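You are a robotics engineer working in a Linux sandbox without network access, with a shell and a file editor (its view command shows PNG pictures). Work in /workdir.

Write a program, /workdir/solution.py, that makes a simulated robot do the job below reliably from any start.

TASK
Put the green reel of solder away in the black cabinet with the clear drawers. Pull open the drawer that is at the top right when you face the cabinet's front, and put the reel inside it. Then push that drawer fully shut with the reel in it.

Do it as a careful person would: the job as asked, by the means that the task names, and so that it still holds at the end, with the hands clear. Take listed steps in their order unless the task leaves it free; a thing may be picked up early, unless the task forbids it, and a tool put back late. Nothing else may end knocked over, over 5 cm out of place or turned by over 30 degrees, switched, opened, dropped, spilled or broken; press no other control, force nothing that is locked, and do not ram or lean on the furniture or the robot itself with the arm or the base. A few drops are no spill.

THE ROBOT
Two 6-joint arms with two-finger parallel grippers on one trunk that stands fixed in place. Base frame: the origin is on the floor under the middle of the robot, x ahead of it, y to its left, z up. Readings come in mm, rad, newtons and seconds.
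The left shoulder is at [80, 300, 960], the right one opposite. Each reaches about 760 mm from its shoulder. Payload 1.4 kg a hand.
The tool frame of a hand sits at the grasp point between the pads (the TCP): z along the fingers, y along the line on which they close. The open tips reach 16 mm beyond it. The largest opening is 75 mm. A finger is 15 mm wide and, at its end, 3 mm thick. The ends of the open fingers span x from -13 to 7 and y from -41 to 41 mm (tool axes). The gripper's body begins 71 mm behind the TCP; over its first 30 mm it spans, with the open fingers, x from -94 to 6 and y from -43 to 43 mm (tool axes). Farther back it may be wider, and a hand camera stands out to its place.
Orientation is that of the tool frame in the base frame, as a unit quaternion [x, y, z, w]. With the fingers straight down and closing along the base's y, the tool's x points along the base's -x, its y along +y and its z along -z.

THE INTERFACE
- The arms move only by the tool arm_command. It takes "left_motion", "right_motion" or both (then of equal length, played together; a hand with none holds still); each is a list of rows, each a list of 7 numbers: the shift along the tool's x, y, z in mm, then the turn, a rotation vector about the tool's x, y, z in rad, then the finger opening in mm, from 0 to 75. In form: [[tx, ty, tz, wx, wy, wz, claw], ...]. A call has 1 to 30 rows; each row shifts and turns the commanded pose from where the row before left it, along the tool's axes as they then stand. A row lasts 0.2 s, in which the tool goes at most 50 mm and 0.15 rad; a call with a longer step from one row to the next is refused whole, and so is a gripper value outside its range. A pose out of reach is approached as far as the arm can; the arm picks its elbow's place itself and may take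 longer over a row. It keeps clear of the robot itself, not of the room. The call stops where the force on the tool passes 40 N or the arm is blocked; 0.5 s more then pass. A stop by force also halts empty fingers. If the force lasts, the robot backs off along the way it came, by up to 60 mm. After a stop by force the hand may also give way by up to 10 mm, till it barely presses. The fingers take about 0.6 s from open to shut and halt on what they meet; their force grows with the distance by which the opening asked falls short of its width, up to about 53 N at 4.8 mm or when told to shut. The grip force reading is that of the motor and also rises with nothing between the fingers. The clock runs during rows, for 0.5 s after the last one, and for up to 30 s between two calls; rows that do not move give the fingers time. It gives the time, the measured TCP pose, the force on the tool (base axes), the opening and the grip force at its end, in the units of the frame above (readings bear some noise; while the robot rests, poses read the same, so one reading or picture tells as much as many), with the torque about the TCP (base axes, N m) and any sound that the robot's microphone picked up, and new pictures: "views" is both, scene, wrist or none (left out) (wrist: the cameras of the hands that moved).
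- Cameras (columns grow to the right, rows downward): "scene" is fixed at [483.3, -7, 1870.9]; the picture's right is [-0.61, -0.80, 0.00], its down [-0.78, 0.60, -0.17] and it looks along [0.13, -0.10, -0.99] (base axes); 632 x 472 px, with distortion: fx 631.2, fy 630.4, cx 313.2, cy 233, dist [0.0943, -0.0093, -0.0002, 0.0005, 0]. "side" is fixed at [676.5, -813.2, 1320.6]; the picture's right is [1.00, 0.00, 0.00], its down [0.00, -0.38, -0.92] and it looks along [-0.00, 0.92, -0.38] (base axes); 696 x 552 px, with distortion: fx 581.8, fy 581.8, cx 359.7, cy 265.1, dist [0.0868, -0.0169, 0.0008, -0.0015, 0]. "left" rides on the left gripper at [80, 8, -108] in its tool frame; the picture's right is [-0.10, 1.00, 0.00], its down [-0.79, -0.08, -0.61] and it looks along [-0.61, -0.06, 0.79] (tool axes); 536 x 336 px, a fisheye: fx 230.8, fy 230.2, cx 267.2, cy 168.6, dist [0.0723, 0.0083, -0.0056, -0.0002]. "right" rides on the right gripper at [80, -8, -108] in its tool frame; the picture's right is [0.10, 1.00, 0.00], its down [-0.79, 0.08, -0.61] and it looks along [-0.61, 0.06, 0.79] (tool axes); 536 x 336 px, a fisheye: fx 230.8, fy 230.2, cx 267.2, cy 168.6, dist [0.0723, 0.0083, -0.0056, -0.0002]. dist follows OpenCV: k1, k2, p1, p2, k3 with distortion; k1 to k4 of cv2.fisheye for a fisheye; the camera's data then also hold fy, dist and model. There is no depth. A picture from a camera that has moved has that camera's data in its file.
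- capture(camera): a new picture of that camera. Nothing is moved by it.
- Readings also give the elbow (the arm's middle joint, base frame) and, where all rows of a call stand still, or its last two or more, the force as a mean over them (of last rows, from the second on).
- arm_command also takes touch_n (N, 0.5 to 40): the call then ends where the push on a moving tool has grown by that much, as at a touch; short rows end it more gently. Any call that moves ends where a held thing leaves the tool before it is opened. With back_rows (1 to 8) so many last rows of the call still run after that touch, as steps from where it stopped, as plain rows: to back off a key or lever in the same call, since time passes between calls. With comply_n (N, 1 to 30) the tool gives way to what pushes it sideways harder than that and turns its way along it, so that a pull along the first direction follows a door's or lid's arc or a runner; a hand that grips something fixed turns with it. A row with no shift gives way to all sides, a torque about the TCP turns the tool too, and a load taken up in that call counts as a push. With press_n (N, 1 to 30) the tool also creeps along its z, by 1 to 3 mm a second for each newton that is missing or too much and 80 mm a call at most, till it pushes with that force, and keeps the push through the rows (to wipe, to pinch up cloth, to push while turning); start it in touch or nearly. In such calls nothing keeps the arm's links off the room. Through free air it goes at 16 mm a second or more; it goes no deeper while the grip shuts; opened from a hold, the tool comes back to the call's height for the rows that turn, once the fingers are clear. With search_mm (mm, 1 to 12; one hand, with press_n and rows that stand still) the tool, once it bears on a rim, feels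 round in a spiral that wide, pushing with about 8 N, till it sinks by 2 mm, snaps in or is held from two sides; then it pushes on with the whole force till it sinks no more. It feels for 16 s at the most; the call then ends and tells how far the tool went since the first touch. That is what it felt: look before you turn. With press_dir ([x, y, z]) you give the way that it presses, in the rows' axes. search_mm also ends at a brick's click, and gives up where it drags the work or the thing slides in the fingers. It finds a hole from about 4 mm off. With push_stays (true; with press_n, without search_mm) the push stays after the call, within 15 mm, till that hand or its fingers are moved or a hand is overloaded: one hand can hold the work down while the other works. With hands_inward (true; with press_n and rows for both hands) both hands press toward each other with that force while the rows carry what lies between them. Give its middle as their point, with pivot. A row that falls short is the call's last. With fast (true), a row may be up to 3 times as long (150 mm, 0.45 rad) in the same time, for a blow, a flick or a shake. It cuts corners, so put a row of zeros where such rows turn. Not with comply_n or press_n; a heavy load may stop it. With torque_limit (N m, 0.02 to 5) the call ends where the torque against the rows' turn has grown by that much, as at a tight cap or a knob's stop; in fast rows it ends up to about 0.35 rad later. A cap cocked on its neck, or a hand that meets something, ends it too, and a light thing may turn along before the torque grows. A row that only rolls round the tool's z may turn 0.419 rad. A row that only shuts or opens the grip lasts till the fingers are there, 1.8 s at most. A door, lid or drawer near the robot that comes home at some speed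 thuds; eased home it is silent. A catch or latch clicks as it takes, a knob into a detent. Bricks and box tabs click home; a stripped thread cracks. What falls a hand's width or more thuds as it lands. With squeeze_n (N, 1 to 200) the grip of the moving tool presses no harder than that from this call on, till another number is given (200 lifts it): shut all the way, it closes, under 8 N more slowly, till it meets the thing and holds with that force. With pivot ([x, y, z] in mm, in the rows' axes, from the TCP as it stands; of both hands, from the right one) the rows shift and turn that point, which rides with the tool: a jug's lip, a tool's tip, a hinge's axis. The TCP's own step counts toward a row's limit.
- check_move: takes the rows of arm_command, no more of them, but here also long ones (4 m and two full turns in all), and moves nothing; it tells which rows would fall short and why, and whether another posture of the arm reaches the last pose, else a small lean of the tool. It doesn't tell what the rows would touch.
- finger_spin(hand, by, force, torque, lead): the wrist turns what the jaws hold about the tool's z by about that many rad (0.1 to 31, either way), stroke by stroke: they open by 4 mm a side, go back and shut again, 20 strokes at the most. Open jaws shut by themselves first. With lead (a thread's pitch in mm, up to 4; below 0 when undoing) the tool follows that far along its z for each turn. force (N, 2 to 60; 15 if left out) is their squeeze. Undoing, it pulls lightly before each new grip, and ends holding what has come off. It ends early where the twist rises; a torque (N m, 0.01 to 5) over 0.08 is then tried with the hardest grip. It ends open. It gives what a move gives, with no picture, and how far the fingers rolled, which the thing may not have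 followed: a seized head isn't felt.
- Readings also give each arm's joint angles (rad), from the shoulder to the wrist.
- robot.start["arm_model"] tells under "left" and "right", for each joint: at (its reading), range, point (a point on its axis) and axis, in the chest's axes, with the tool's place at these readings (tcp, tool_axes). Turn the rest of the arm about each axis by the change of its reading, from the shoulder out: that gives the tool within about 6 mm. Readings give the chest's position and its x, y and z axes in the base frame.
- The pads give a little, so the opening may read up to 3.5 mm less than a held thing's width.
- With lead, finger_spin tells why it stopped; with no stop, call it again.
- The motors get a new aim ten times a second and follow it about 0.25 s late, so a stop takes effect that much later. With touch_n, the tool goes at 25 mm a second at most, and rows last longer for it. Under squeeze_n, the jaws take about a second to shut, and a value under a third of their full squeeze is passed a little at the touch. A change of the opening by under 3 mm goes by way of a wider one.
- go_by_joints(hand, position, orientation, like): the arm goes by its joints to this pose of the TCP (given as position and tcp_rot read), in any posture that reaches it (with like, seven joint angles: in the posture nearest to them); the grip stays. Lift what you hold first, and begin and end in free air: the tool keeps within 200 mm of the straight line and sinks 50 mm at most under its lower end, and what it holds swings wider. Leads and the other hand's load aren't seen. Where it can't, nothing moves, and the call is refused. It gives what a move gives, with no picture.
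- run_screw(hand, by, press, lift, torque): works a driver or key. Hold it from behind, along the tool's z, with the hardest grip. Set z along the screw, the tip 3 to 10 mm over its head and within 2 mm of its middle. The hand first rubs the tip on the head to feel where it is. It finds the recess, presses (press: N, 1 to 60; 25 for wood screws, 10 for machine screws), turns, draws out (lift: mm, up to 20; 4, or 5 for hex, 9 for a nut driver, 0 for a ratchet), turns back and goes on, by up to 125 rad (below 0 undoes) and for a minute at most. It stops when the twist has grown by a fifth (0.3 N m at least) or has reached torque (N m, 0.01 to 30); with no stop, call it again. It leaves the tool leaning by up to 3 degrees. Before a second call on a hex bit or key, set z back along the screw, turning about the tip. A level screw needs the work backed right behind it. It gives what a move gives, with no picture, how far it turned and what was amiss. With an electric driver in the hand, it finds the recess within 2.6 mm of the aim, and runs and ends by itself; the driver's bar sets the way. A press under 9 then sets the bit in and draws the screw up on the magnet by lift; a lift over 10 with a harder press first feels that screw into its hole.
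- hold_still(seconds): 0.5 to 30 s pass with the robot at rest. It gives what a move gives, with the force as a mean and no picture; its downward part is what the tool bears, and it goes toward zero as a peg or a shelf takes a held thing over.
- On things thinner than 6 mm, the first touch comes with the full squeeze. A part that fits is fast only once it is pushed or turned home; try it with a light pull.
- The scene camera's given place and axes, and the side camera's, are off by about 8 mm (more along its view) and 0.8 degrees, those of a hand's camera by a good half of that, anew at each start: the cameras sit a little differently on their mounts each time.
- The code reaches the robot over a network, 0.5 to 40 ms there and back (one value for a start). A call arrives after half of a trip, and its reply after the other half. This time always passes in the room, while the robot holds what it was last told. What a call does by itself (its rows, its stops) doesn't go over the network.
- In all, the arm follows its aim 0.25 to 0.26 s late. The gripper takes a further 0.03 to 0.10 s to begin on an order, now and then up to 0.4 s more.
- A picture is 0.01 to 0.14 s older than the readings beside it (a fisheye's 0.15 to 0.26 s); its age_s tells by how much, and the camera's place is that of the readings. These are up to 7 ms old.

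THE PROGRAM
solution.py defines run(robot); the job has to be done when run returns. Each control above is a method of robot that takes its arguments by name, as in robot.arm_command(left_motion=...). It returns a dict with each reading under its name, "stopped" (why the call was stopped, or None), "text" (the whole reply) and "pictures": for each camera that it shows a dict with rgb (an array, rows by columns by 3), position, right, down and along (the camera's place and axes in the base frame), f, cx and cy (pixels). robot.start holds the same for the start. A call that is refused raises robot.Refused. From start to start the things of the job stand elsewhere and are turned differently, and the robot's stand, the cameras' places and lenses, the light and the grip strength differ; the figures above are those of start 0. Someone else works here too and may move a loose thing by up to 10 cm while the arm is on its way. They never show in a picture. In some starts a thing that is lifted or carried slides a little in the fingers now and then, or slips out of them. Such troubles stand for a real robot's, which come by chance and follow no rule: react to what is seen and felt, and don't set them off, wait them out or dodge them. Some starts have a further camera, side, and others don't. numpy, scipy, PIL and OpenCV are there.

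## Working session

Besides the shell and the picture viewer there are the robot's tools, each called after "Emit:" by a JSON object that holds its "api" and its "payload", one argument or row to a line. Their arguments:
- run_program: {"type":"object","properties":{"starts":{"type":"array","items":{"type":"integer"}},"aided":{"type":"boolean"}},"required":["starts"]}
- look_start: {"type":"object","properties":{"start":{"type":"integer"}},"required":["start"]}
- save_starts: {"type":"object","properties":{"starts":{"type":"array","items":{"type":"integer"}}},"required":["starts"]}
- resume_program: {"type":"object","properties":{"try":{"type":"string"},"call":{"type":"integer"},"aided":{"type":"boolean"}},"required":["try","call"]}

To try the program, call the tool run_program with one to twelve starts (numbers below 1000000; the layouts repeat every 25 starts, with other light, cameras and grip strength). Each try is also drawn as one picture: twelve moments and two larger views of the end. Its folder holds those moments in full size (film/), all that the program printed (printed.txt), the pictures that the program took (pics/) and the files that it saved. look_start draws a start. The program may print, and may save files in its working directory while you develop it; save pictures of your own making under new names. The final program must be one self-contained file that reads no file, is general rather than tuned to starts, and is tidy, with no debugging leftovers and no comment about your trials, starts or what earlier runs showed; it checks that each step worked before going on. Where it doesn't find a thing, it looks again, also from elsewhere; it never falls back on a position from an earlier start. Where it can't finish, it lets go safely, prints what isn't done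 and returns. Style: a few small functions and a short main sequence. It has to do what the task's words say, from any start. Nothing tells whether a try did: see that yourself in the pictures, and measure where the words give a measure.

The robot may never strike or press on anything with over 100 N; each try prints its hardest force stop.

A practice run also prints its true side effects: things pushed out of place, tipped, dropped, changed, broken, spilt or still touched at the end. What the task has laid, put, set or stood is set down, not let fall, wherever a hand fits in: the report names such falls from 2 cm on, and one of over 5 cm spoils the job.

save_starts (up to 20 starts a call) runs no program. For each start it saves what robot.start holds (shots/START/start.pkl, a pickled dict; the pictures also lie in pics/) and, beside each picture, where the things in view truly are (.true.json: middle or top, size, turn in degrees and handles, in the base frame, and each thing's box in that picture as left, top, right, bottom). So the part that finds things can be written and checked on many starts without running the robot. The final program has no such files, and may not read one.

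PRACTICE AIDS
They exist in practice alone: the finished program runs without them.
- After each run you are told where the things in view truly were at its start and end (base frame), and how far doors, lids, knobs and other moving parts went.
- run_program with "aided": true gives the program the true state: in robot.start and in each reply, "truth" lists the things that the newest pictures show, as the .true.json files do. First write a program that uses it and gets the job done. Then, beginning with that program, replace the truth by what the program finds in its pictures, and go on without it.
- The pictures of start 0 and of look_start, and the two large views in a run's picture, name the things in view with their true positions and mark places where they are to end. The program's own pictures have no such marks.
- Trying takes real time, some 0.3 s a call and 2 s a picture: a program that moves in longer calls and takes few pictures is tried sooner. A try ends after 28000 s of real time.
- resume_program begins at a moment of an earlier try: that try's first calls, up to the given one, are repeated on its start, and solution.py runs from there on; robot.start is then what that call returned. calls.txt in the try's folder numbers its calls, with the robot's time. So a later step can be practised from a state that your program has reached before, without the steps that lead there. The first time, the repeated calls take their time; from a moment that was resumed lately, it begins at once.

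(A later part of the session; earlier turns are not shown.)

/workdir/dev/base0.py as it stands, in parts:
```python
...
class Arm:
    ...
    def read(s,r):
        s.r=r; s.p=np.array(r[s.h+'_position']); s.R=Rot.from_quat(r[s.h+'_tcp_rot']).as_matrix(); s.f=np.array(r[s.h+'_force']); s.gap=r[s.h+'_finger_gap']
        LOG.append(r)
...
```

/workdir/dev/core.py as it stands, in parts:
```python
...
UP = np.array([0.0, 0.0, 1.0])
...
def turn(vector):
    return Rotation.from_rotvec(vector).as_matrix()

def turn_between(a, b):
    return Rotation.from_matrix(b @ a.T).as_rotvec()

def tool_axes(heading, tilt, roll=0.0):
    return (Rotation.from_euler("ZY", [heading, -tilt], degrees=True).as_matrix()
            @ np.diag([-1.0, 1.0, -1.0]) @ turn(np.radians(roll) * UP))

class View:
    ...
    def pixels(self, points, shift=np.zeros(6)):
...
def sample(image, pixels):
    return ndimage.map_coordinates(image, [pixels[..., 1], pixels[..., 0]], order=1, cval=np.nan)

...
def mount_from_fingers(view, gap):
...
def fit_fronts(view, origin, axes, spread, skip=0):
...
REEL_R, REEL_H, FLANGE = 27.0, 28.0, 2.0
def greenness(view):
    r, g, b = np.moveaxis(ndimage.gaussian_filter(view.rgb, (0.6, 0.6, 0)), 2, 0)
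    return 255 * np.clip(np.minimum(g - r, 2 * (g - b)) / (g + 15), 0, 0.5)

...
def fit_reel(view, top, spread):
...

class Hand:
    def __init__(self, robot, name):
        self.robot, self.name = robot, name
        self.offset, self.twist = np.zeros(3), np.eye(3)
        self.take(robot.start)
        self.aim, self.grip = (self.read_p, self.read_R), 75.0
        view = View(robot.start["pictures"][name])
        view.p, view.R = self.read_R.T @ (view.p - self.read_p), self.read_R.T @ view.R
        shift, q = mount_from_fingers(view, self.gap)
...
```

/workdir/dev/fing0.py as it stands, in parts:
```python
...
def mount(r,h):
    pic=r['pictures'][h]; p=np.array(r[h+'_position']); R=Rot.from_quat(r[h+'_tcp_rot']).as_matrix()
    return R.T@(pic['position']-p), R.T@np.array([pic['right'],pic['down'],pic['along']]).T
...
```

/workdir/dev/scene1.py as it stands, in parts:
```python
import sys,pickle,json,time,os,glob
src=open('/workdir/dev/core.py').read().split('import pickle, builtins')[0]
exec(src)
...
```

View /workdir/pics/z.png

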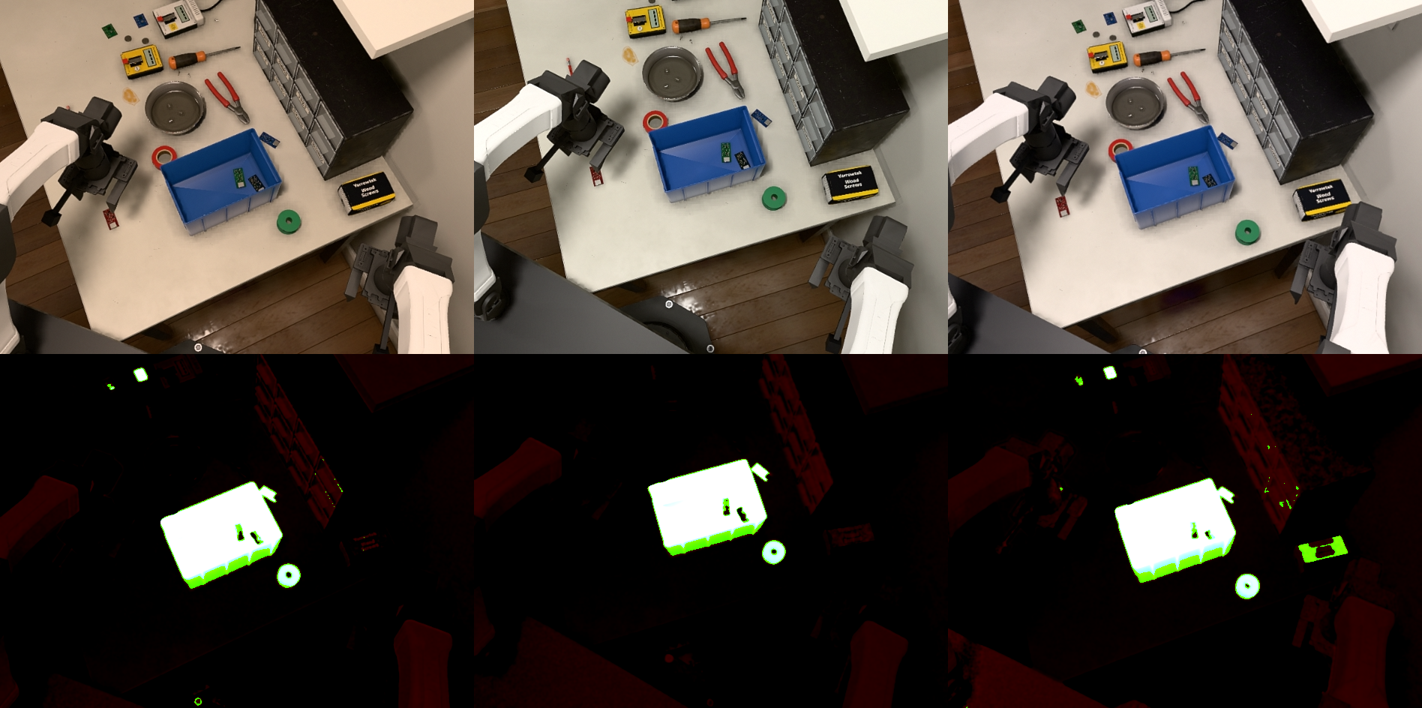

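```bash
cd /workdir; python3 - <<'E'
src=open('dev/core.py').read()
head=src.split('class Hand:')[0]
head+='''CELL = 3.0
BENCH = np.moveaxis(np.mgrid[200:1000:CELL, -600:600:CELL], 0, 2)
BIN_H = 125.0

def from_above(view, image, z):
    return np.nan_to_num(sample(image, view.pixels(np.dstack([BENCH, np.full(BENCH.shape[:2], z)]))))

def spot_reel(view, z):
    r = np.hypot(*np.mgrid[-48:49:CELL, -48:49:CELL])
    disc, ring = (r > 12) & (r < 26), (r > 38) & (r < 48)
    match = cv2.filter2D(from_above(view, greenness(view), z), -1, disc / disc.sum() - 3 * ring / ring.sum())
    best = np.unravel_index(match.argmax(), match.shape)
    return np.r_[BENCH[best], z] if match[best] > 60 else None

def spot_bin(view, z):
    r, g, b = np.moveaxis(ndimage.gaussian_filter(view.rgb / np.percentile(view.rgb, 75, (0, 1)), (1, 1, 0)), 2, 0)
    blue = ndimage.binary_fill_holes(b - np.maximum(r, g) > 0.07 * (b + 0.1)).astype(float)
    covered = np.minimum(from_above(view, blue, z), from_above(view, blue, z + BIN_H)) > 0.5
    parts, count = ndimage.label(ndimage.binary_opening(covered, iterations=6))
    if not count:
        return []
    middle, size, angle = cv2.minAreaRect(BENCH[parts == np.bincount(parts[parts > 0]).argmax()].astype(np.float32))
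    return [(np.r_[middle, z], turn(np.radians(angle) * UP), np.r_[np.divide(size, 2) + 3, BIN_H])]

SHOULDER = np.array([60.0, -300.0, 960.0])

def slack(p, R):
    """How much farther the right arm could stretch with its tool at this pose."""
    wrist = p + R @ [-43, 0, -167] - SHOULDER
    out = wrist * [1, 1, 0] / np.hypot(*wrist[:2])
    fingers = (R[:, 2] @ out) * out + R[2, 2] * UP
    return 516 - np.linalg.norm(wrist - 73.6 * fingers / np.linalg.norm(fingers) - 20 * out)

def bearing(p):
    return np.degrees(np.arctan2(*(p - SHOULDER)[1::-1]))

class Hand:
    def __init__(self, robot):
        self.robot = robot
        self.offset, self.twist = np.zeros(3), np.eye(3)
        self.take(robot.start)
        self.aim, self.grip = (self.read_p, self.read_R), 75.0
        view = View(robot.start["pictures"]["right"])
        view.p, view.R = self.read_R.T @ (view.p - self.read_p), self.read_R.T @ view.R
        shift, q = mount_from_fingers(view, self.gap)
        self.mount = view.p + shift[:3], turn(shift[3:]) @ view.R

    def take(self, reply):
        self.read_p = np.array(reply["right_position"], float)
        self.read_R = Rotation.from_quat(reply["right_tcp_rot"]).as_matrix()
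        self.gap = reply["right_finger_gap"]
        self.force = np.array(reply["right_force"], float)

    @property
    def p(self): return self.read_p + self.offset
    @property
    def R(self): return self.twist @ self.read_R

    def step(self, shift=np.zeros(3), spin=np.zeros(3), grip=None, speed=30.0, rest=0, **options):
        self.grip = self.grip if grip is None else float(grip)
        p, R = self.aim
        while slack(p + shift, turn(spin) @ R) < 2:
            shift = shift - 0.002 * (p + shift - SHOULDER)
        count = int(max(1, np.ceil(np.linalg.norm(shift) / speed), np.ceil(np.linalg.norm(spin) / 0.13)))
        rows = [[*(turn(spin * k / count) @ R).T @ shift / count, *R.T @ spin / count, self.grip] for k in range(count)]
        rows = np.array(rows + [[0] * 6 + [self.grip]] * rest).tolist()
        self.aim = p + shift, turn(spin) @ R
        for k in range(0, len(rows), 30):
            reply = self.robot.arm_command(right_motion=rows[k:k + 30], **options)
            self.take(reply)
            if reply["stopped"] or "out of reach" in reply["text"]:
                self.aim = self.read_p, self.read_R
                return False
        return True

    def go(self, p, R, within=None, **options):
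        ok = self.step(p - self.p, turn_between(self.R, R), **options)
        for _ in range(5 if within else 0):
            if not ok or np.linalg.norm(p - self.p) < within:
                break
            ok = self.step(p - self.p, turn_between(self.R, R), **options)
        return ok

    def steepest(self, grip_at, heading, least, margin=5):
        for tilt in np.arange(least, 90, 0.5):
            R = tool_axes(heading, tilt)
            if slack(self.aim[0] + grip_at - R @ GRIP_POINT - self.p, R @ self.R.T @ self.aim[1]) > margin:
                break
        return R

    def carry(self, grip_at, heading, least, **options):
        R = self.steepest(grip_at, heading, least)
        return self.go(grip_at - R @ GRIP_POINT, R, **options)

    def view(self):
        view = View(self.robot.capture(camera="right")["pictures"]["right"])
        view.p, view.R = self.p + self.R @ self.mount[0], self.R @ self.mount[1]
        return view

    def correct(self, view, shift):
        R = turn(shift[3:]) @ self.R
        self.offset, self.twist = view.p + shift[:3] - R @ self.mount[0] - self.read_p, R @ self.read_R.T

    def locate(self, origin, axes, spread, skip=0):
        view = self.view()
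        shift, seen = fit_fronts(view, origin, axes, np.repeat(spread, 3), skip)
        self.correct(view, shift)
        return seen.sum()

    def sight_reel(self, top, spread):
        view = self.view()
        shift, seen = fit_reel(view, top, np.repeat(spread, 3))
        if seen.mean() > 0.5:
            self.correct(view, shift)
        return seen.mean()

GRIP_POINT = np.array([0.0, 0.0, 6.0])
HAND = np.array([[x, side * y, z] for side in (1, -1) for x, y, z in
                 [(8, 40, 16), (-5, 40, 16), (8, 44, -14), (-30, 42, -18), (8, 58, -50), (-45, 58, -50), (-94, 50, -50),
                  (6, 43, -100), (-94, 43, -100), (45, 15, -108), (93, 21, -95), (93, 21, -121),
                  (-130, 35, -135), (-130, 35, -200), (-5, 40, -200)]], float)

def clearance(points, boxes):
    gaps = [np.abs((points - middle) @ axes) - half for middle, axes, half in boxes]
    return min((np.linalg.norm(np.maximum(g, 0), axis=-1) + np.minimum(g.max(-1), 0)).min() for g in gaps)

def plan_pick(top, boxes):
    plans = []
    for lean in range(-40, 61, 5):
        heading = bearing(top) + lean
        for tilt in (40, 44, 48, 52):
            R = tool_axes(heading, tilt)
            for back in (60, 140):
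                way = turn(np.radians(heading) * UP) @ [-back, 0, 140]
                path = top + np.r_[np.linspace(0 * way, way, 10), np.linspace(way, way + 120 * UP, 6)]
                room = clearance(path[:, None] + (HAND - GRIP_POINT) @ R.T, boxes)
                short = max(0, 12 - slack(top - R @ GRIP_POINT + 25 * UP, tool_axes(heading, tilt + 2)))
                plans.append((min(room, 35) - 5 * short - 0.1 * abs(lean) - 0.3 * abs(tilt - 44) - back / 40, heading, tilt, way, room, short))
    return max(plans, key=lambda plan: plan[0])[1:]

'''
open('dev/main.py','w').write(head)
open('dev/debug.py','w').write('''
import pickle, builtins, time
OUT = open('out.txt', 'w')
def print(*a): builtins.print(*a, file=OUT, flush=True)
LOG = []
np.set_printoptions(precision=1, suppress=True, linewidth=220)
def truth(r, name):
    return next((t for t in r.get('truth', []) if t['name'] == name), None)
def true_cabinet(robot):
    t = truth(robot.start, 'top right small parts cabinet drawer')
    yaw = np.degrees(np.arctan2(-t['axis'][1], -t['axis'][0])); axes = turn(np.radians(yaw) * UP)
    return np.array(t['handles'][0]) + axes @ [10, 0, -5.5], axes, yaw
class Spy:
    def __init__(s, robot):
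        s.r = robot; s.start = robot.start; s.Refused = robot.Refused; s.last = robot.start; LOG.append(robot.start)
    def __getattr__(s, name):
        f = getattr(s.r, name)
        def call(**kw):
            r = f(**kw); LOG.append(dict(r, call=name, kw=kw))
            if name != 'capture': s.last = r
            return r
        return call
def _wrap(cls, name, after):
    old = getattr(cls, name)
    def new(self, *a, **k):
        out = old(self, *a, **k); after(self, out, a, k); return out
    setattr(cls, name, new)
def angles(R): return np.array([np.degrees(np.arctan2(R[1, 2], R[0, 2])), np.degrees(np.arccos(-R[2, 2]))])
def _step(h, ok, a, k):
    r = h.robot.last; d = truth(r, 'top right small parts cabinet drawer'); e = truth(r, 'solder reel')
    print(f' t{r["time"]:.1f}', 'p', h.p, angles(h.R), 'lag', h.aim[0] - h.read_p, 'sl %.0f' % slack(*h.aim), 'f', h.force.round(), 'gap', h.gap,
          '|', d and d['now'], e and (np.array(e['centre'], int).tolist(), e['tilt']), *[l for l in r['text'].split('\\n') if 'heard' in l or 'reach' in l], r['stopped'] or '')
_wrap(Hand, 'step', _step)
def _view(h, v, a, k): LOG[-1].update(view=(v.p, v.R), hand=(h.p, h.R), read=(h.read_p, h.read_R), gap=h.gap, t=h.robot.last['time'])
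_wrap(Hand, 'view', _view)
def _fix(name):
    def f(h, out, a, k):
        LOG[-1].update(kind=name, args=a, after=(h.p + h.R @ h.mount[0], h.R @ h.mount[1]))
        print(name, len(LOG) - 1, np.round(out, 2), 'offset', h.offset, 'twist', np.degrees(Rotation.from_matrix(h.twist).as_rotvec()), 'p', h.p)
    return f
_wrap(Hand, 'locate', _fix('locate')); _wrap(Hand, 'sight_reel', _fix('reel'))
_run = run
def run(robot):
    try: _run(Spy(robot))
    finally: pickle.dump(LOG, open('log.pkl', 'wb'))
''')
E
cat > dev/exp1.py <<'E'
def run(robot):
    O, A, yaw = true_cabinet(robot)
    h = Hand(robot)
    h.go(np.array([430, -300, 1020.]), tool_axes(0, 45))
    h.go(np.array([470, -60, 1030.]), tool_axes(0, 55), rest=2)
    h.view()
    lean = np.clip((bearing(O) - yaw) / 2, -30, 30)
    R = tool_axes(yaw + lean, 90, -90 if lean < 15 else 90)
    h.go(O + A @ [-150, 0, 70], R, grip=30)
    h.go(O + A @ [-130, 0, 25], R)
    h.locate(O, A, [15, .05])
    h.go(O + A @ [-60, 0, 5.5], R, within=3)
    h.locate(O, A, [6, .02])
    h.go(O + A @ [-23, 0, 5.5], R, within=2)
    h.step(grip=0, rest=4)
    p0 = h.p
    h.step(A @ [-115, 0, 0], speed=15)
    for k in range(8):
        p1 = h.p
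        h.step(A @ [-6, 0, 0], speed=6)
        if (p0 - h.p) @ A[:, 0] > 120 and (p1 - h.p) @ A[:, 0] < 2.5: break
    h.step(grip=30, rest=3)
    h.step(A @ [-40, 0, 0])
    h.step(100 * UP)
    table = O[2] - 195.5
    for attempt in range(4):
        h.go(np.array([430, -400, 1020.]), tool_axes(0, 50), grip=72)
        h.twist = np.eye(3); h.offset = np.array([0, 0, -10.])
        scene = View(robot.capture(camera='scene')['pictures']['scene'])
        top = spot_reel(scene, table + REEL_H)
        print('scene reel', top)
        if top is None: return
        boxes = spot_bin(scene, table) + [(O + A @ [-72, 0, 0], A, [73, 48, 35]), (O + A @ [80, 153, -76], A, [100, 207, 120])]
        heading, tilt, way, room, short = plan_pick(top, boxes)
        print('plan', heading, tilt, way, room, short)
        h.carry(top + way + 120 * UP, heading, tilt)
        h.carry(top + way, heading, tilt)
        robot.capture(camera='scene')
        ok = h.sight_reel(top, [18, .002]) > 0.5
        for part, within in ((0.5, 5), (0.18, 3), (0, 2), (0, 1.5)):
            if not ok: break
            h.carry(top + part * way - UP, heading, tilt, within=within)
            ok = h.sight_reel(top, [5, .002]) > 0.5
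        if not ok:
            h.carry(top + way, heading, tilt); h.carry(top + way + 120 * UP, heading, tilt)
            continue
        h.step(grip=0, rest=6, squeeze_n=25); h.view()
        h.carry(top + way, heading, tilt, speed=20); h.view()
        h.carry(top + way + 120 * UP, heading, tilt, within=15); h.view()
        if h.gap < 45: continue
        hd, X, Y = (5, -82, 0) if bearing(O) - yaw < 40 else (85, -62, 8)
        h.carry(O + A @ [X, Y, 100], yaw + hd, 40, within=15)
        h.locate(O, A, [12, .04], 28)
        if h.gap < 45: continue
        h.carry(O + A @ [X, Y, 80], yaw + hd, 40, within=4)
        h.locate(O, A, [5, .02], 28)
        if h.gap < 45: continue
        for Z in np.arange(70, -10, -8.):
            h.carry(O + A @ [X, Y, Z], yaw + hd, 40, speed=6)
            z = (h.p + h.R @ GRIP_POINT - O)[2]
            if z > Z + 9: break
        h.view(); robot.capture(camera='scene')
        try: robot.capture(camera='side')
        except robot.Refused: pass
        h.step(grip=59, rest=4); h.view()
        h.carry(O + A @ [X, Y, 90], yaw + hd, 50, speed=15, within=15); h.view()
        robot.capture(camera='scene')
        break
    h.go(O + A @ [-200, 0, 100], R, grip=30)
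    robot.capture(camera='scene')
    h.go(O + A @ [-185, 0, 5.5], R, within=5)
    h.locate(O, A, [15, .05], 28)
    h.go(O + A @ [-160, 0, 5.5], R, within=3)
    h.go(O + A @ [-60, 0, 5.5], R, speed=12)
    h.locate(O, A, [6, .02], 28)
    h.go(O + A @ [-35, 0, 5.5], R, speed=6)
    for k in range(8):
        p1 = h.p
        h.step(A @ [4, 0, 0], speed=4)
        if (h.p - O) @ A[:, 0] > -30 and (h.p - p1) @ A[:, 0] < 1.5: break
    h.go(O + A @ [-90, 0, 5.5], R)
    h.locate(O, A, [6, .02], 28)
E
cat dev/main.py dev/exp1.py dev/debug.py > solution.py
cat > dev/scene2.py <<'E'
import sys,pickle,json,time,os,glob
exec(open('/workdir/dev/main.py').read())
np.set_printoptions(precision=0,suppress=True,linewidth=200)
E_=[]
for s in range(100):
    st=pickle.load(open(f'/workdir/shots/{s}/start.pkl','rb'))
    T={t['name']:t for t in json.load(open(f'/workdir/shots/{s}/pics/000_scene.true.json'))['things']}
    t=T['top right small parts cabinet drawer']; yaw=np.arctan2(-t['axis'][1],-t['axis'][0]); A=turn(yaw*UP); O=np.array(t['handles'][0])+A@[10,0,-5.5]
    v=View(st['pictures']['scene']); p=spot_reel(v,768); b=spot_bin(v,740)
    e=p[:2]-T['solder reel']['centre'][:2]
    eb=A.T@(b[0][0]-(O+A@[-247,23,-195.5])-[*e,0])
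    E_.append([*e,*eb[:2],*np.sort(b[0][2][:2]*2-6)])
    if s<25:
        t0=time.time(); print(s,plan_pick(p,b+[(O + A @ [-72, 0, 0], A, [73, 48, 35]), (O + A @ [80, 153, -76], A, [100, 207, 120])]),round(time.time()-t0,2))
print(np.percentile(E_,[0,5,50,95,100],axis=0))
E
python3 dev/scene2.py | sed 's/np.float64//g'
```

```text
0 ((32.658440647078805), 48, array([-51., -32., 140.]), (23.37822593626848), 0) 0.03
1 ((53.00322545829196), 52, array([-36., -48., 140.]), (13.255971985226093), 0) 0.03
2 ((5.774325902663275), 44, array([-60.,  -6., 140.]), (36.39526966259202), 0) 0.03
3 ((49.09349200048561), 44, array([-39., -45., 140.]), (38.65092677960563), 0) 0.03
4 ((22.844553127664927), 44, array([-55., -23., 140.]), (37.39779176724477), 0) 0.03
5 ((59.61211475436589), 52, array([-30., -52., 140.]), (25.604976290392823), 0) 0.03
6 ((38.28737522488771), 44, array([-47., -37., 140.]), (35.80368407004922), 0) 0.03
7 ((47.0842495418522), 44, array([-41., -44., 140.]), (34.83344603789862), 0) 0.03
8 ((65.99844585558552), 52, array([-24., -55., 140.]), (26.73081842577494), 0) 0.03
9 ((65.39649297700234), 52, array([-25., -55., 140.]), (21.124555894071747), 0) 0.03
10 ((28.23982037905245), 52, array([-53., -28., 140.]), (35.02102871545977), 0) 0.03
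11 ((60.0), 52, array([-30., -52., 140.]), (18.224962674241823), (0.04998499511668797)) 0.03
12 ((35.07969405601709), 44, array([-49., -34., 140.]), (35.40031193286752), 0) 0.03
13 ((65.54998772976603), 52, array([-25., -55., 140.]), (26.44911755271249), 0) 0.03
14 ((61.54189792531842), 52, array([-29., -53., 140.]), (25.069568425805382), 0) 0.03
15 ((62.94347181059041), 52, array([-27., -53., 140.]), (35.9244392719915), 0) 0.03
16 ((23.796517803553755), 44, array([-55., -24., 140.]), (46.28352596025747), 0) 0.03
17 ((47.26265361005487), 44, array([-41., -44., 140.]), (34.3299985169704), 0) 0.03
18 ((52.405713346617546), 52, array([ -85., -111.,  140.]), (9.299132397893743), 0) 0.03
19 ((40.738709147522215), 52, array([-45., -39., 140.]), (38.40972464329249), 0) 0.03
20 ((66.93709882916266), 52, array([-24., -55., 140.]), (19.545518665381017), 0) 0.03
21 ((52.05760430181531), 52, array([ -86., -110.,  140.]), (16.915398862517193), 0) 0.03
22 ((44.99225189764243), 44, array([-42., -42., 140.]), (35.10211490829247), 0) 0.03
23 ((18.363149638057614), 44, array([-57., -19., 140.]), (36.89984516352608), 0) 0.03
24 ((58.40086698820999), 52, array([ -73., -119.,  140.]), (14.045507081616508), 0) 0.03
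[[ -39.  -23. -171. -113.  140.  225.]
 [ -19.  -16.    0.   -4.  142.  229.]
 [  -3.    2.    5.    2.  153.  235.]
 [  16.   25.   13.    7.  168.  250.]
 [  22.   37.   20.   10.  206.  354.]]
```

```bash
cd /workdir; sed -i 's/    if s<25:/    if abs(eb).max()>15 or b[0][2][:2].max()>126: print(s,eb,b[0][2]*2)\n    if 0:/' dev/scene2.py; python3 dev/scene2.py
```

```text
7 [12.  3.  0.] [150. 256. 250.]
35 [12.  6.  0.] [148. 254. 250.]
41 [12.  3.  0.] [150. 254. 250.]
43 [20.  4.  0.] [171. 261. 250.]
47 [9. 6. 0.] [152. 254. 250.]
59 [19.  4.  0.] [258. 171. 250.]
60 [10.  4.  0.] [152. 254. 250.]
79 [-171. -113.    0.] [212. 360. 250.]
85 [13.  5.  0.] [150. 252. 250.]
87 [12.  5.  0.] [150. 256. 250.]
88 [18. -0.  0.] [252. 159. 250.]
98 [12. 10.  0.] [152. 263. 250.]
[[ -39.  -23. -171. -113.  140.  225.]
 [ -19.  -16.    0.   -4.  142.  229.]
 [  -3.    2.    5.    2.  153.  235.]
 [  16.   25.   13.    7.  168.  250.]
 [  22.   37.   20.   10.  206.  354.]]
```

Emit:
{"api": "run_program", "payload": {
  "starts": [0,1,3],
  "aided": true
}}

```text
start 0: the program ran to its end; ended at 79 s after 88 calls; force stops 0; side effects: none; picture: runs/011_start0/film.png
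truly, at the start (base frame, mm): top right small parts cabinet drawer middle [860.0, -73.0, 925.0], slid to 0.0 (shut 0.0, open 125.0); solder reel middle [689.0, -197.0, 754.0], turned 175.0 degrees; tester's TEST key middle [474.0, 357.0, 764.0], slid to -0.0 (shut 0.0, open 2.0); cell tester's contact clip middle [465.0, 383.0, 770.0], turned to -0.0 degrees (shut 0.0, open 100.0); cell tester middle [495.0, 380.0, 754.0], turned -96.0 degrees; pencil middle [270.0, 250.0, 744.0], turned -90.0 degrees; steel parts dish middle [520.0, 200.0, 761.0], turned -90.0 degrees; rechargeable cell middle [488.0, 475.0, 742.0], turned -66.0 degrees; rechargeable cell middle [529.0, 448.0, 742.0], turned -116.0 degrees; insulating tape middle [445.0, 90.0, 749.0], turned -90.0 degrees; small circuit board middle [450.0, 520.0, 744.0], turned -83.0 degrees; cross screwdriver middle [660.0, 330.0, 755.0], turned -6.0 degrees; cell charger's contact clip middle [600.0, 475.0, 770.0], turned to -0.0 degrees (shut 0.0, open 100.0); small circuit board middle [542.0, 518.0, 744.0], turned -89.0 degrees; parts bin middle [540.0, -50.0, 802.0], turned -90.0 degrees; pliers middle [658.0, 178.0, 748.0], turned -81.0 degrees
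truly, at the end (base frame, mm): top right small parts cabinet drawer middle [856.0, -73.0, 925.0], slid to 3.6 (shut 0.0, open 125.0); solder reel middle [841.0, -73.0, 920.0], turned 156.0 degrees; top right small parts cabinet drawer inside top [858.0, -73.0, 906.0], turned -90.0 degrees; tester's TEST key middle [474.0, 357.0, 764.0], slid to -0.0 (shut 0.0, open 2.0); cell tester's contact clip middle [465.0, 383.0, 770.0], turned to -0.0 degrees (shut 0.0, open 100.0); middle right small parts cabinet drawer middle [860.0, -73.0, 848.0], slid to 0.0 (shut 0.0, open 125.0); cell tester middle [495.0, 380.0, 754.0], turned -96.0 degrees; top third small parts cabinet drawer middle [860.0, 29.0, 925.0], slid to 0.0 (shut 0.0, open 125.0); pencil middle [270.0, 250.0, 744.0], turned -90.0 degrees; rubber foot middle [831.0, 48.0, 833.0], turned -90.0 degrees; middle third small parts cabinet drawer middle [860.0, 29.0, 848.0], slid to 0.0 (shut 0.0, open 125.0); steel parts dish middle [520.0, 200.0, 761.0], turned -90.0 degrees; small circuit board middle [831.0, -73.0, 755.0], turned -83.0 degrees; used adapter board middle [710.0, 30.0, 744.0], turned -59.0 degrees; bottom right small parts cabinet drawer middle [860.0, -73.0, 770.0], slid to 0.0 (shut 0.0, open 125.0); used adapter board middle [595.0, -35.0, 748.0], turned -104.0 degrees
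truly, parts that move: top right small parts cabinet drawer slides from 0 (shut) to 125 (open) mm: 0 at the start, 0 to 124.8 on the way, 3.6 at the end; tester's TEST key slides from 0 (shut) to 2 (open) mm: -0 at the start, -0 to -0 on the way, -0 at the end; cell tester's contact clip turns from 0 (shut) to 100 (open) degrees: -0 at the start, -0 to -0 on the way, -0 at the end; cell charger's contact clip turns from 0 (shut) to 100 (open) degrees: -0 at the start, -0 to -0 on the way, -0 at the end; top third small parts cabinet drawer slides from 0 (shut) to 125 (open) mm: 0 at the start, 0 to 0 on the way, 0 at the end; middle right small parts cabinet drawer slides from 0 (shut) to 125 (open) mm: 0 at the start, 0 to 0 on the way, 0 at the end; middle third small parts cabinet drawer slides from 0 (shut) to 125 (open) mm: 0 at the start, 0 to 0 on the way, 0 at the end; bottom right small parts cabinet drawer slides from 0 (shut) to 125 (open) mm: 0 at the start, 0 to 0 on the way, 0 at the end

start 1: the program ran to its end; ended at 77 s after 75 calls; force stops 0; side effects: none; picture: runs/011_start1/film.png
truly, at the start (base frame, mm): top right small parts cabinet drawer middle [860.0, -173.0, 925.0], slid to 0.0 (shut 0.0, open 125.0); solder reel middle [684.0, -280.0, 754.0], turned 153.0 degrees; cell tester's contact clip middle [465.0, 283.0, 770.0], turned to -0.0 degrees (shut 0.0, open 100.0); tester's TEST key middle [474.0, 257.0, 764.0], slid to -0.0 (shut 0.0, open 2.0); cell tester middle [495.0, 280.0, 754.0], turned -96.0 degrees; rechargeable cell middle [488.0, 375.0, 742.0], turned -66.0 degrees; small circuit board middle [450.0, 420.0, 744.0], turned -83.0 degrees; rechargeable cell middle [529.0, 348.0, 742.0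], turned -116.0 degrees; small circuit board middle [542.0, 418.0, 744.0], turned -89.0 degrees; parts bin middle [540.0, -150.0, 802.0], turned -90.0 degrees; pencil middle [270.0, 150.0, 744.0], turned -90.0 degrees; cell charger's contact clip middle [600.0, 375.0, 770.0], turned to -0.0 degrees (shut 0.0, open 100.0); steel parts dish middle [520.0, 100.0, 761.0], turned -90.0 degrees; used adapter board middle [270.0, -100.0, 744.0], turned -90.0 degrees; cell charger middle [641.0, 375.0, 757.0], turned -90.0 degrees; used adapter board middle [595.0, -135.0, 748.0], turned -104.0 degrees
truly, at the end (base frame, mm): top right small parts cabinet drawer middle [857.0, -173.0, 925.0], slid to 3.1 (shut 0.0, open 125.0); solder reel middle [684.0, -280.0, 754.0], turned 153.0 degrees; top right small parts cabinet drawer inside top [858.0, -173.0, 906.0], turned -90.0 degrees; cell tester's contact clip middle [465.0, 283.0, 770.0], turned to -0.0 degrees (shut 0.0, open 100.0); tester's TEST key middle [474.0, 257.0, 764.0], slid to -0.0 (shut 0.0, open 2.0); cell tester middle [495.0, 280.0, 754.0], turned -96.0 degrees; middle right small parts cabinet drawer middle [860.0, -173.0, 848.0], slid to 0.0 (shut 0.0, open 125.0); rubber foot middle [831.0, -90.0, 833.0], turned -90.0 degrees; rechargeable cell middle [488.0, 375.0, 742.0], turned -66.0 degrees; top third small parts cabinet drawer middle [860.0, -71.0, 925.0], slid to 0.0 (shut 0.0, open 125.0); small circuit board middle [450.0, 420.0, 744.0], turned -83.0 degrees; rechargeable cell middle [529.0, 348.0, 742.0], turned -116.0 degrees; middle third small parts cabinet drawer middle [860.0, -71.0, 848.0], slid to 0.0 (shut 0.0, open 125.0); used adapter board middle [710.0, -70.0, 744.0], turned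 -59.0 degrees; used adapter board middle [595.0, -135.0, 748.0], turned -104.0 degrees; small circuit board middle [831.0, -173.0, 755.0], turned -83.0 degrees
truly, parts that move: top right small parts cabinet drawer slides from 0 (shut) to 125 (open) mm: 0 at the start, 0 to 124.8 on the way, 3.1 at the end; cell tester's contact clip turns from 0 (shut) to 100 (open) degrees: -0 at the start, -0 to -0 on the way, -0 at the end; tester's TEST key slides from 0 (shut) to 2 (open) mm: -0 at the start, -0 to -0 on the way, -0 at the end; cell charger's contact clip turns from 0 (shut) to 100 (open) degrees: -0 at the start, -0 to -0 on the way, -0 at the end; reflow plate's knob turns from 0 (shut) to 120 (open) degrees: 0 at the start, 0 to 0 on the way, 0 at the end; top third small parts cabinet drawer slides from 0 (shut) to 125 (open) mm: 0 at the start, 0 to 0 on the way, 0 at the end; middle right small parts cabinet drawer slides from 0 (shut) to 125 (open) mm: 0 at the start, 0 to 0 on the way, 0 at the end; middle third small parts cabinet drawer slides from 0 (shut) to 125 (open) mm: 0 at the start, 0 to 0 on the way, 0 at the end

start 3: the program ran to its end; ended at 84 s after 90 calls; force stops 0; side effects: used board was pushed out of place; picture: runs/011_start3/film.png
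truly, at the start (base frame, mm): top right small parts cabinet drawer middle [769.0, -165.0, 925.0], slid to 0.0 (shut 0.0, open 125.0); solder reel middle [566.0, -127.0, 754.0], turned 168.0 degrees; top right small parts cabinet drawer inside top [770.0, -166.0, 906.0], turned -135.0 degrees; used adapter board middle [403.0, 304.0, 744.0], turned -135.0 degrees; insulating tape middle [590.0, 244.0, 749.0], turned -135.0 degrees; pencil middle [580.0, 481.0, 744.0], turned -135.0 degrees; parts bin middle [559.0, 78.0, 802.0], turned -135.0 degrees; box of wood screws middle [668.0, -251.0, 766.0], turned -51.0 degrees; steel parts dish middle [721.0, 269.0, 761.0], turned -135.0 degrees; used adapter board middle [608.0, 49.0, 748.0], turned -149.0 degrees; used adapter board middle [607.0, 1.0, 748.0], turned -127.0 degrees; middle right small parts cabinet drawer middle [769.0, -165.0, 848.0], slid to 0.0 (shut 0.0, open 125.0); small circuit board middle [748.0, -144.0, 755.0], turned -128.0 degrees; bottom right small parts cabinet drawer middle [769.0, -165.0, 770.0], slid to 0.0 (shut 0.0, open 125.0); tester's TEST key middle [800.0, 412.0, 764.0], slid to -0.0 (shut 0.0, open 2.0); pliers middle [803.0, 156.0, 748.0], turned -126.0 degrees
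truly, at the end (base frame, mm): top right small parts cabinet drawer middle [718.0, -114.0, 925.0], slid to 72.2 (shut 0.0, open 125.0); solder reel middle [520.0, 106.0, 758.0], turned 157.0 degrees; top right small parts cabinet drawer inside top [719.0, -115.0, 906.0], turned -135.0 degrees; used adapter board middle [403.0, 304.0, 744.0], turned -135.0 degrees; parts bin middle [559.0, 79.0, 802.0], turned -135.0 degrees; used adapter board middle [607.0, 2.0, 748.0], turned -127.0 degrees; used adapter board middle [569.0, 39.0, 748.0], turned -115.0 degrees; insulating tape middle [590.0, 244.0, 749.0], turned -135.0 degrees; used adapter board middle [735.0, 14.0, 744.0], turned -104.0 degrees; middle right small parts cabinet drawer middle [769.0, -165.0, 848.0], slid to 0.0 (shut 0.0, open 125.0); rubber foot middle [807.0, -85.0, 833.0], turned -135.0 degrees; top third small parts cabinet drawer middle [841.0, -93.0, 925.0], slid to 0.0 (shut 0.0, open 125.0); rubber foot middle [833.0, -59.0, 833.0], turned -135.0 degrees; pencil middle [580.0, 481.0, 744.0], turned -135.0 degrees; small circuit board middle [748.0, -144.0, 755.0], turned -128.0 degrees; middle third small parts cabinet drawer middle [841.0, -93.0, 848.0], slid to 0.0 (shut 0.0, open 125.0)
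truly, parts that move: top right small parts cabinet drawer slides from 0 (shut) to 125 (open) mm: 0 at the start, 0 to 124.8 on the way, 72.2 at the end; middle right small parts cabinet drawer slides from 0 (shut) to 125 (open) mm: 0 at the start, 0 to 0 on the way, 0 at the end; bottom right small parts cabinet drawer slides from 0 (shut) to 125 (open) mm: 0 at the start, 0 to 0 on the way, 0 at the end; tester's TEST key slides from 0 (shut) to 2 (open) mm: -0 at the start, -0 to -0 on the way, -0 at the end; top third small parts cabinet drawer slides from 0 (shut) to 125 (open) mm: 0 at the start, 0 to 0 on the way, 0 at the end; middle third small parts cabinet drawer slides from 0 (shut) to 125 (open) mm: 0 at the start, 0 to 0 on the way, 0 at the end; top second small parts cabinet drawer slides from 0 (shut) to 125 (open) mm: 0 at the start, 0 to 0 on the way, 0 at the end; bottom third small parts cabinet drawer slides from 0 (shut) to 125 (open) mm: 0 at the start, 0 to 0 on the way, 0 at the end
```

```bash
cd /workdir; cat runs/011_start0/out.txt | cut -c1-190
```

```text
 t1.8 p [ 430.1 -298.6 1017.7] [ 0.1 44.4] lag [-0.1 -1.4  2.3] sl 181 f [-0.  0. -0.] gap 75.1 | 0.0 ([689, -197, 754], 0) 
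 t4.5 p [ 468.5  -64.1 1034.5] [ 0.3 55.5] lag [ 1.4  2.7 -2.2] sl 121 f [-2. -2. -1.] gap 75.1 | 0.0 ([689, -197, 754], 0) 
 t7.9 p [ 635.2  -70.7 1004.4] [ 8.8 90.1] lag [ 3.2  0.4 -1.1] sl 131 f [-4. -2.  2.] gap 29.9 | 0.0 ([689, -197, 754], 0) 
 t8.8 p [657.6 -72.5 960.5] [ 8.7 90.1] lag [ 2.6 -0.1 -1.1] sl 116 f [-3. -2.  2.] gap 29.9 | 0.0 ([689, -197, 754], 0) 
locate 6 135 offset [ 11.3  -1.  -15.9] twist [ 1.   5.4 -1.3] p [668.9 -73.5 944.6]
 t9.8 p [726.6 -72.8 947.4] [ 8.5 90.9] lag [ 3.  -0.3 -7.5] sl 65 f [-12.  -6.   4.] gap 29.9 | 0.0 ([689, -197, 754], 0) 
 t10.5 p [728.2 -72.3 942.6] [ 9.  90.1] lag [ 1.8 -1.  -9.1] sl 65 f [-3. -2.  3.] gap 29.9 | 0.0 ([689, -197, 754], 0) 
locate 9 126 offset [  5.5   2.4 -18. ] twist [ 0.8  3.8 -2.4] p [722.4 -68.9 940.5]
 t11.6 p [763.4 -74.2 939.4] [ 8.1 90. ] lag [ 2.4  0.2 -7.5] sl 31 f [-16.  -5.   2.] gap 29.9 | -0.0 ([689, -197, 754], 0) 
 t12.3 p [763.5 -74.  939.6] [ 8.1 90. ] lag [ 2.9  1.2 -6.1] sl 31 f [-15.  -6.   2.] gap 29.9 | -0.0 ([689, -197, 754], 0) 
 t14.0 p [763.7 -72.6 944.1] [ 7.9 90.2] lag [  2.7  -0.2 -10.6] sl 31 f [-12.  -4.   2.] gap 2.7 | -0.0 ([689, -197, 754], 0) 
 t16.1 p [653.5 -71.9 943. ] [ 8.4 90.4] lag [-2.1 -0.9 -9.5] sl 133 f [7. 4. 1.] gap 2.6 | 109.5 ([689, -197, 754], 0) 
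 t16.8 p [646.4 -71.5 943.2] [ 8.5 90.4] lag [-1.  -1.3 -9.7] sl 139 f [7. 7. 1.] gap 2.6 | 116.5 ([689, -197, 754], 0) 
 t17.5 p [640.7 -71.6 943.2] [ 8.5 90.4] lag [-1.3 -1.2 -9.7] sl 144 f [8. 6. 0.] gap 2.6 | 122.2 ([689, -197, 754], 0) 
 t18.2 p [637.6 -70.9 943. ] [ 8.8 90.4] lag [-4.2 -1.9 -9.5] sl 149 f [11.  6.  1.] gap 2.6 | 124.8 ([689, -197, 754], 0) 
 t19.0 p [636.4 -69.2 943.4] [ 9.8 90.4] lag [-9.  -3.6 -9.9] sl 154 f [19.  9. -0.] gap 2.7 | 124.8 ([689, -197, 754], 0) 
 t20.5 p [629.  -73.7 931.4] [ 9.3 88.8] lag [-1.6  0.9  2.1] sl 154 f [ 2.  1. -0.] gap 29.8 | 124.2 ([689, -197, 754], 0) 
 t21.4 p [587.7 -74.3 927.3] [ 9.3 88.2] lag [-0.3  1.5  6.2] sl 188 f [ 6.  3. -4.] gap 29.8 | 124.8 ([689, -197, 754], 0) 
 t22.7 p [ 587.6  -74.4 1025.6] [ 9.3 88.5] lag [-0.2  1.6  7.9] sl 179 f [ 2.  2. -4.] gap 29.8 | 124.8 ([689, -197, 754], 0) 
 t26.0 p [ 430.5 -396.6 1027.7] [-7.8 48.7] lag [-0.7 -1.8  0.2] sl 184 f [-5.  3. -4.] gap 72.0 | 124.8 ([689, -197, 754], 0) 
scene reel [ 707. -213.  768.]
plan 32.658440647078805 48 [-50.5 -32.4 140. ] 23.37822593626848 0
 t28.6 p [ 651.8 -253.5 1043.1] [31.6 52.3] lag [  0.    3.8 -11.2] sl 5 f [-10.   0.  -4.] gap 72.0 | 124.8 ([689, -197, 754], 0) 
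 t30.2 p [ 649.6 -246.2  890.8] [35.1 46. ] lag [ 3.1  2.2 10. ] sl 43 f [-5.  1. -2.] gap 72.0 | 124.8 ([689, -197, 754], 0) 
reel 26 0.77 offset [  6.7 -20.8 -10.1] twist [-0.   0.1 -0. ] p [ 656.3 -267.   890.7]
 t31.4 p [ 681.4 -230.8  860.7] [31.6 49.8] lag [-0.2  1.4 -9.6] sl 47 f [-2. -1.  1.] gap 72.0 | 124.8 ([689, -197, 754], 0) 
 t32.1 p [ 678.3 -231.8  837.9] [32.5 47.8] lag [-0.5  1.6 -6.5] sl 46 f [ 2. -0.  1.] gap 72.0 | 124.8 ([689, -197, 754], 0) 
reel 29 0.79 offset [ 12.  -19.8 -10.1] twist [ 0.   1.7 -0. ] p [ 683.6 -230.8  837.9]
 t33.0 p [ 693.7 -222.7  793.1] [33.1 47.2] lag [-0.1  3.1 -3.4] sl 46 f [-3. -1.  1.] gap 72.0 | 124.8 ([689, -197, 754], 0) 
 t33.8 p [ 693.3 -221.4  788. ] [32.7 47.7] lag [0.8 3.2 4.8] sl 49 f [ 4.  1. -1.] gap 72.0 | 124.8 ([689, -197, 754], 0) 
 t34.5 p [ 693.3 -220.9  790.1] [32.9 47.7] lag [ 1.7  2.8 10.9] sl 48 f [12.  1. -3.] gap 72.0 | 124.8 ([689, -197, 754], 0) 
 t35.2 p [ 692.1 -220.   794.9] [33.  47.5] lag [ 3.7  1.6 12.2] sl 48 f [-1. -1. -2.] gap 72.0 | 124.8 ([689, -197, 754], 0) 
reel 34 0.66 offset [ 16.3 -20.8 -12.5] twist [ 0.   3.2 -0. ] p [ 696.4 -221.   792.5]
 t36.0 p [ 710.7 -214.3  798. ] [31.8 50.6] lag [ -3.7   0.5 -14.8] sl 49 f [-3. -0.  3.] gap 72.0 | 124.8 ([689, -197, 754], 0) 
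 t36.7 p [ 699.4 -216.5  759.1] [32.9 46.9] lag [ 0.1  1.6 -2.9] sl 48 f [-2. -2.  1.] gap 72.0 | 124.8 ([689, -197, 754], 0) 
 t37.4 p [ 699.5 -215.9  760.2] [32.8 46.8] lag [3.8 2.1 7.9] sl 48 f [-5.  0. -1.] gap 72.0 | 124.8 ([689, -197, 754], 0) 
 t38.1 p [ 702.5 -215.8  765.9] [33.  47.4] lag [ 4.5  2.4 13. ] sl 48 f [ 6.  0. -3.] gap 72.0 | 124.8 ([689, -197, 754], 0) 
 t38.8 p [ 704.9 -214.7  774.1] [32.4 48.4] lag [2.9 1.7 9.9] sl 49 f [ 6. -1. -2.] gap 72.0 | 124.8 ([689, -197, 754], 0) 
 t39.5 p [ 704.2 -215.1  772. ] [32.4 48.4] lag [1.9 1.4 8.9] sl 49 f [ 6. -0. -2.] gap 72.0 | 124.8 ([689, -197, 754], 0) 
reel 41 0.7 offset [ 15.7 -20.4 -12.8] twist [ 0.2  4.6 -0. ] p [ 703.6 -214.7  771.7]
 t40.3 p [ 702.6 -214.6  770.7] [33.3 47.8] lag [2.5 0.6 9.3] sl 53 f [12.  0. -5.] gap 72.0 | 124.8 ([689, -197, 754], 0) 
reel 43 0.79 offset [ 16.5 -20.3 -13.2] twist [0.4 5.4 0. ] p [ 703.4 -214.5  770.3]
 t43.2 p [ 702.6 -215.7  768.7] [33.5 47.3] lag [ 3.3  1.8 10.9] sl 53 f [2. 0. 0.] gap 52.6 | 124.8 ([688, -196, 754], 0) 
 t45.4 p [ 654.1 -246.   910.6] [32.7 47.1] lag [ 1.9  0.1 12.3] sl 79 f [ 7.  1. -1.] gap 52.6 | 124.8 ([640, -223, 895], 0) 
 t46.9 p [ 651.7 -248.  1047.2] [31.9 49.5] lag [ 2.9  0.3 -2.9] sl 27 f [ 4. -0.  2.] gap 52.6 | 124.8 ([639, -224, 1033], 3) 
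 t47.6 p [ 650.4 -247.8 1029.2] [32.9 47.5] lag [ 5.2  0.3 -0.1] sl 27 f [-8.  1. -3.] gap 52.6 | 124.8 ([637, -224, 1015], 1) 
 t49.6 p [ 702.9  -73.7 1042.6] [ 3.7 63. ] lag [ 2.   0.6 -4.5] sl 6 f [-5. -3. -2.] gap 52.6 | 124.8 ([693, -60, 1000], 15) 
locate 52 115 offset [ -7.6  -6.4 -34.2] twist [-0.8  6.  -3.8] p [ 678.8  -59.8 1021.6]
 t50.5 p [ 696.1  -73.3 1006.2] [ 4.2 61.8] lag [5.6 0.4 7.4] sl 6 f [-14.  -6.  -4.] gap 52.6 | 124.8 ([713, -69, 1010], 17) 
 t51.2 p [ 699.7  -72.7 1015.4] [ 4.9 63.3] lag [ 5.5 -0.4 10.2] sl 5 f [-4. -1. -3.] gap 52.6 | 124.8 ([716, -67, 1018], 18) 
locate 55 88 offset [ -8.9  -5.  -16.9] twist [ 0.6  4.  -4.1] p [ 698.4  -71.3 1032.7]
 t53.0 p [ 699.7  -72.2 1008.2] [ 5.3 63. ] lag [ 5.5 -1.7 10.3] sl 6 f [-14.  -6.  -4.] gap 52.6 | 124.8 ([716, -68, 989], 15) 
 t54.0 p [ 700.5  -73.6 1006.3] [ 5.2 62.8] lag [ 4.7 -1.5  4.4] sl 5 f [10.  4.  2.] gap 52.6 | 124.8 ([717, -70, 991], 16) 
 t55.2 p [700.3 -74.6 984.7] [ 4.9 60.8] lag [ 4.1 -0.3 12.1] sl 7 f [9. 4. 1.] gap 52.6 | 124.8 ([716, -72, 970], 14) 
 t55.9 p [698.6 -75.  981.6] [ 5.2 59.9] lag [ 5.2  1.2 15. ] sl 6 f [-10.  -4.  -4.] gap 52.6 | 124.8 ([715, -72, 968], 13) 
 t56.6 p [700.1 -74.1 983.8] [ 5.3 60.6] lag [4.9 1.9 7.7] sl 6 f [-1. -0. -1.] gap 52.6 | 124.8 ([716, -71, 970], 13) 
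 t57.7 p [700.7 -73.1 971.6] [ 4.9 59.6] lag [4.  1.6 4.8] sl 6 f [-5. -1. -2.] gap 52.6 | 124.8 ([717, -72, 958], 13) 
 t58.6 p [700.9 -73.  959.4] [ 4.9 58.7] lag [3.  1.2 6. ] sl 7 f [9. 4. 2.] gap 52.6 | 124.4 ([716, -71, 945], 12) 
 t59.5 p [700.8 -72.7 958.6] [ 5.2 58.4] lag [2.1 0.5 0.2] sl 6 f [8. 3. 1.] gap 52.6 | 124.3 ([716, -71, 945], 11) 
 t60.8 p [703.4 -69.5 958.9] [ 5.5 59. ] lag [ -1.4  -3.5 -13.9] sl 6 f [-11.  -4.  -3.] gap 52.6 | 123.3 ([717, -68, 942], 12) 
 t62.3 p [705.  -71.3 959.8] [ 4.9 59.5] lag [ -3.   -1.7 -14.8] sl 6 f [6. 3. 3.] gap 58.6 | 123.1 ([721, -73, 920], 0) 
 t63.8 p [ 696.   -73.6 1017. ] [ 5.1 62.9] lag [ 0.6 -1.5 -3.7] sl 6 f [-9. -4. -3.] gap 58.6 | 123.6 ([720, -73, 920], 0) 
 t67.1 p [ 588.7  -75.4 1025.4] [ 7.6 82.7] lag [-1.2  0.9  6.5] sl 160 f [ 4.  2. -4.] gap 29.7 | 123.6 ([720, -73, 920], 0) 
 t68.2 p [598.2 -72.8 949.5] [ 8.8 90.6] lag [ 2.6  0.8 -2. ] sl 163 f [-5. -3.  3.] gap 29.7 | 123.6 ([720, -73, 920], 0) 
 t68.9 p [601.  -72.7 943.7] [ 8.7 90.3] lag [ 3.5  0.5 -4.6] sl 159 f [-2. -1. -0.] gap 29.7 | 123.6 ([720, -73, 920], 0) 
locate 77 133 offset [ 13.9  -4.3 -24.6] twist [ 1.6  3.4 -0.2] p [623.8 -72.  936. ]
 t69.8 p [629.6 -75.7 942.8] [ 8.8 90.5] lag [ 0.9  3.2 -6.5] sl 151 f [-4. -4.  3.] gap 29.7 | 123.6 ([720, -73, 920], 0) 
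 t70.5 p [628. -72. 940.] [ 9.  89.8] lag [-0.1  2.3 -5.5] sl 152 f [ 0. -1.  1.] gap 29.7 | 123.6 ([720, -73, 920], 0) 
 t72.8 p [723.3 -69.8 942.6] [ 8.5 89.9] lag [ 3.6 -0.9 -7.1] sl 66 f [-10.  -4.   3.] gap 29.7 | 48.7 ([795, -73, 920], 0) 
locate 81 124 offset [  6.6  -0.2 -21.1] twist [ 1.4  3.4 -1.3] p [716.  -65.7 946.1]
 t75.0 p [752.7 -67.9 946.5] [ 9.1 90.8] lag [  2.8  -6.  -12.6] sl 39 f [ 1.  2. -1.] gap 29.6 | 11.8 ([832, -73, 920], 0) 
 t75.8 p [756.5 -69.1 945.7] [ 9.1 90.6] lag [  3.   -4.8 -11.8] sl 35 f [-10.  -3.   2.] gap 29.7 | 7.7 ([836, -73, 920], 0) 
 t76.5 p [760.2 -69.3 945.4] [ 9.1 90.6] lag [  3.3  -4.6 -11.5] sl 32 f [-7. -4.  2.] gap 29.7 | 4.2 ([839, -73, 920], 0) 
 t77.2 p [764.8 -70.6 944.5] [ 8.9 90.3] lag [  2.7  -3.3 -10.6] sl 28 f [-15.  -6.   2.] gap 29.7 | -0.0 ([843, -73, 920], 0) heard: click 
 t77.9 p [765.4 -70.4 944.4] [ 7.6 90.4] lag [  6.1  -3.5 -10.5] sl 24 f [-17.  -5.   2.] gap 29.7 | -0.0 ([843, -73, 920], 0) 
 t79.0 p [704.  -77.8 922.4] [ 9.4 88.5] lag [-0.9  1.3  8.2] sl 89 f [ 8.  4. -4.] gap 29.7 | 3.6 ([841, -73, 920], 0) 
locate 88 127 offset [ 11.7  -4.2 -16.7] twist [ 1.3  3.1 -2.2] p [709.1 -81.8 926.8]
```

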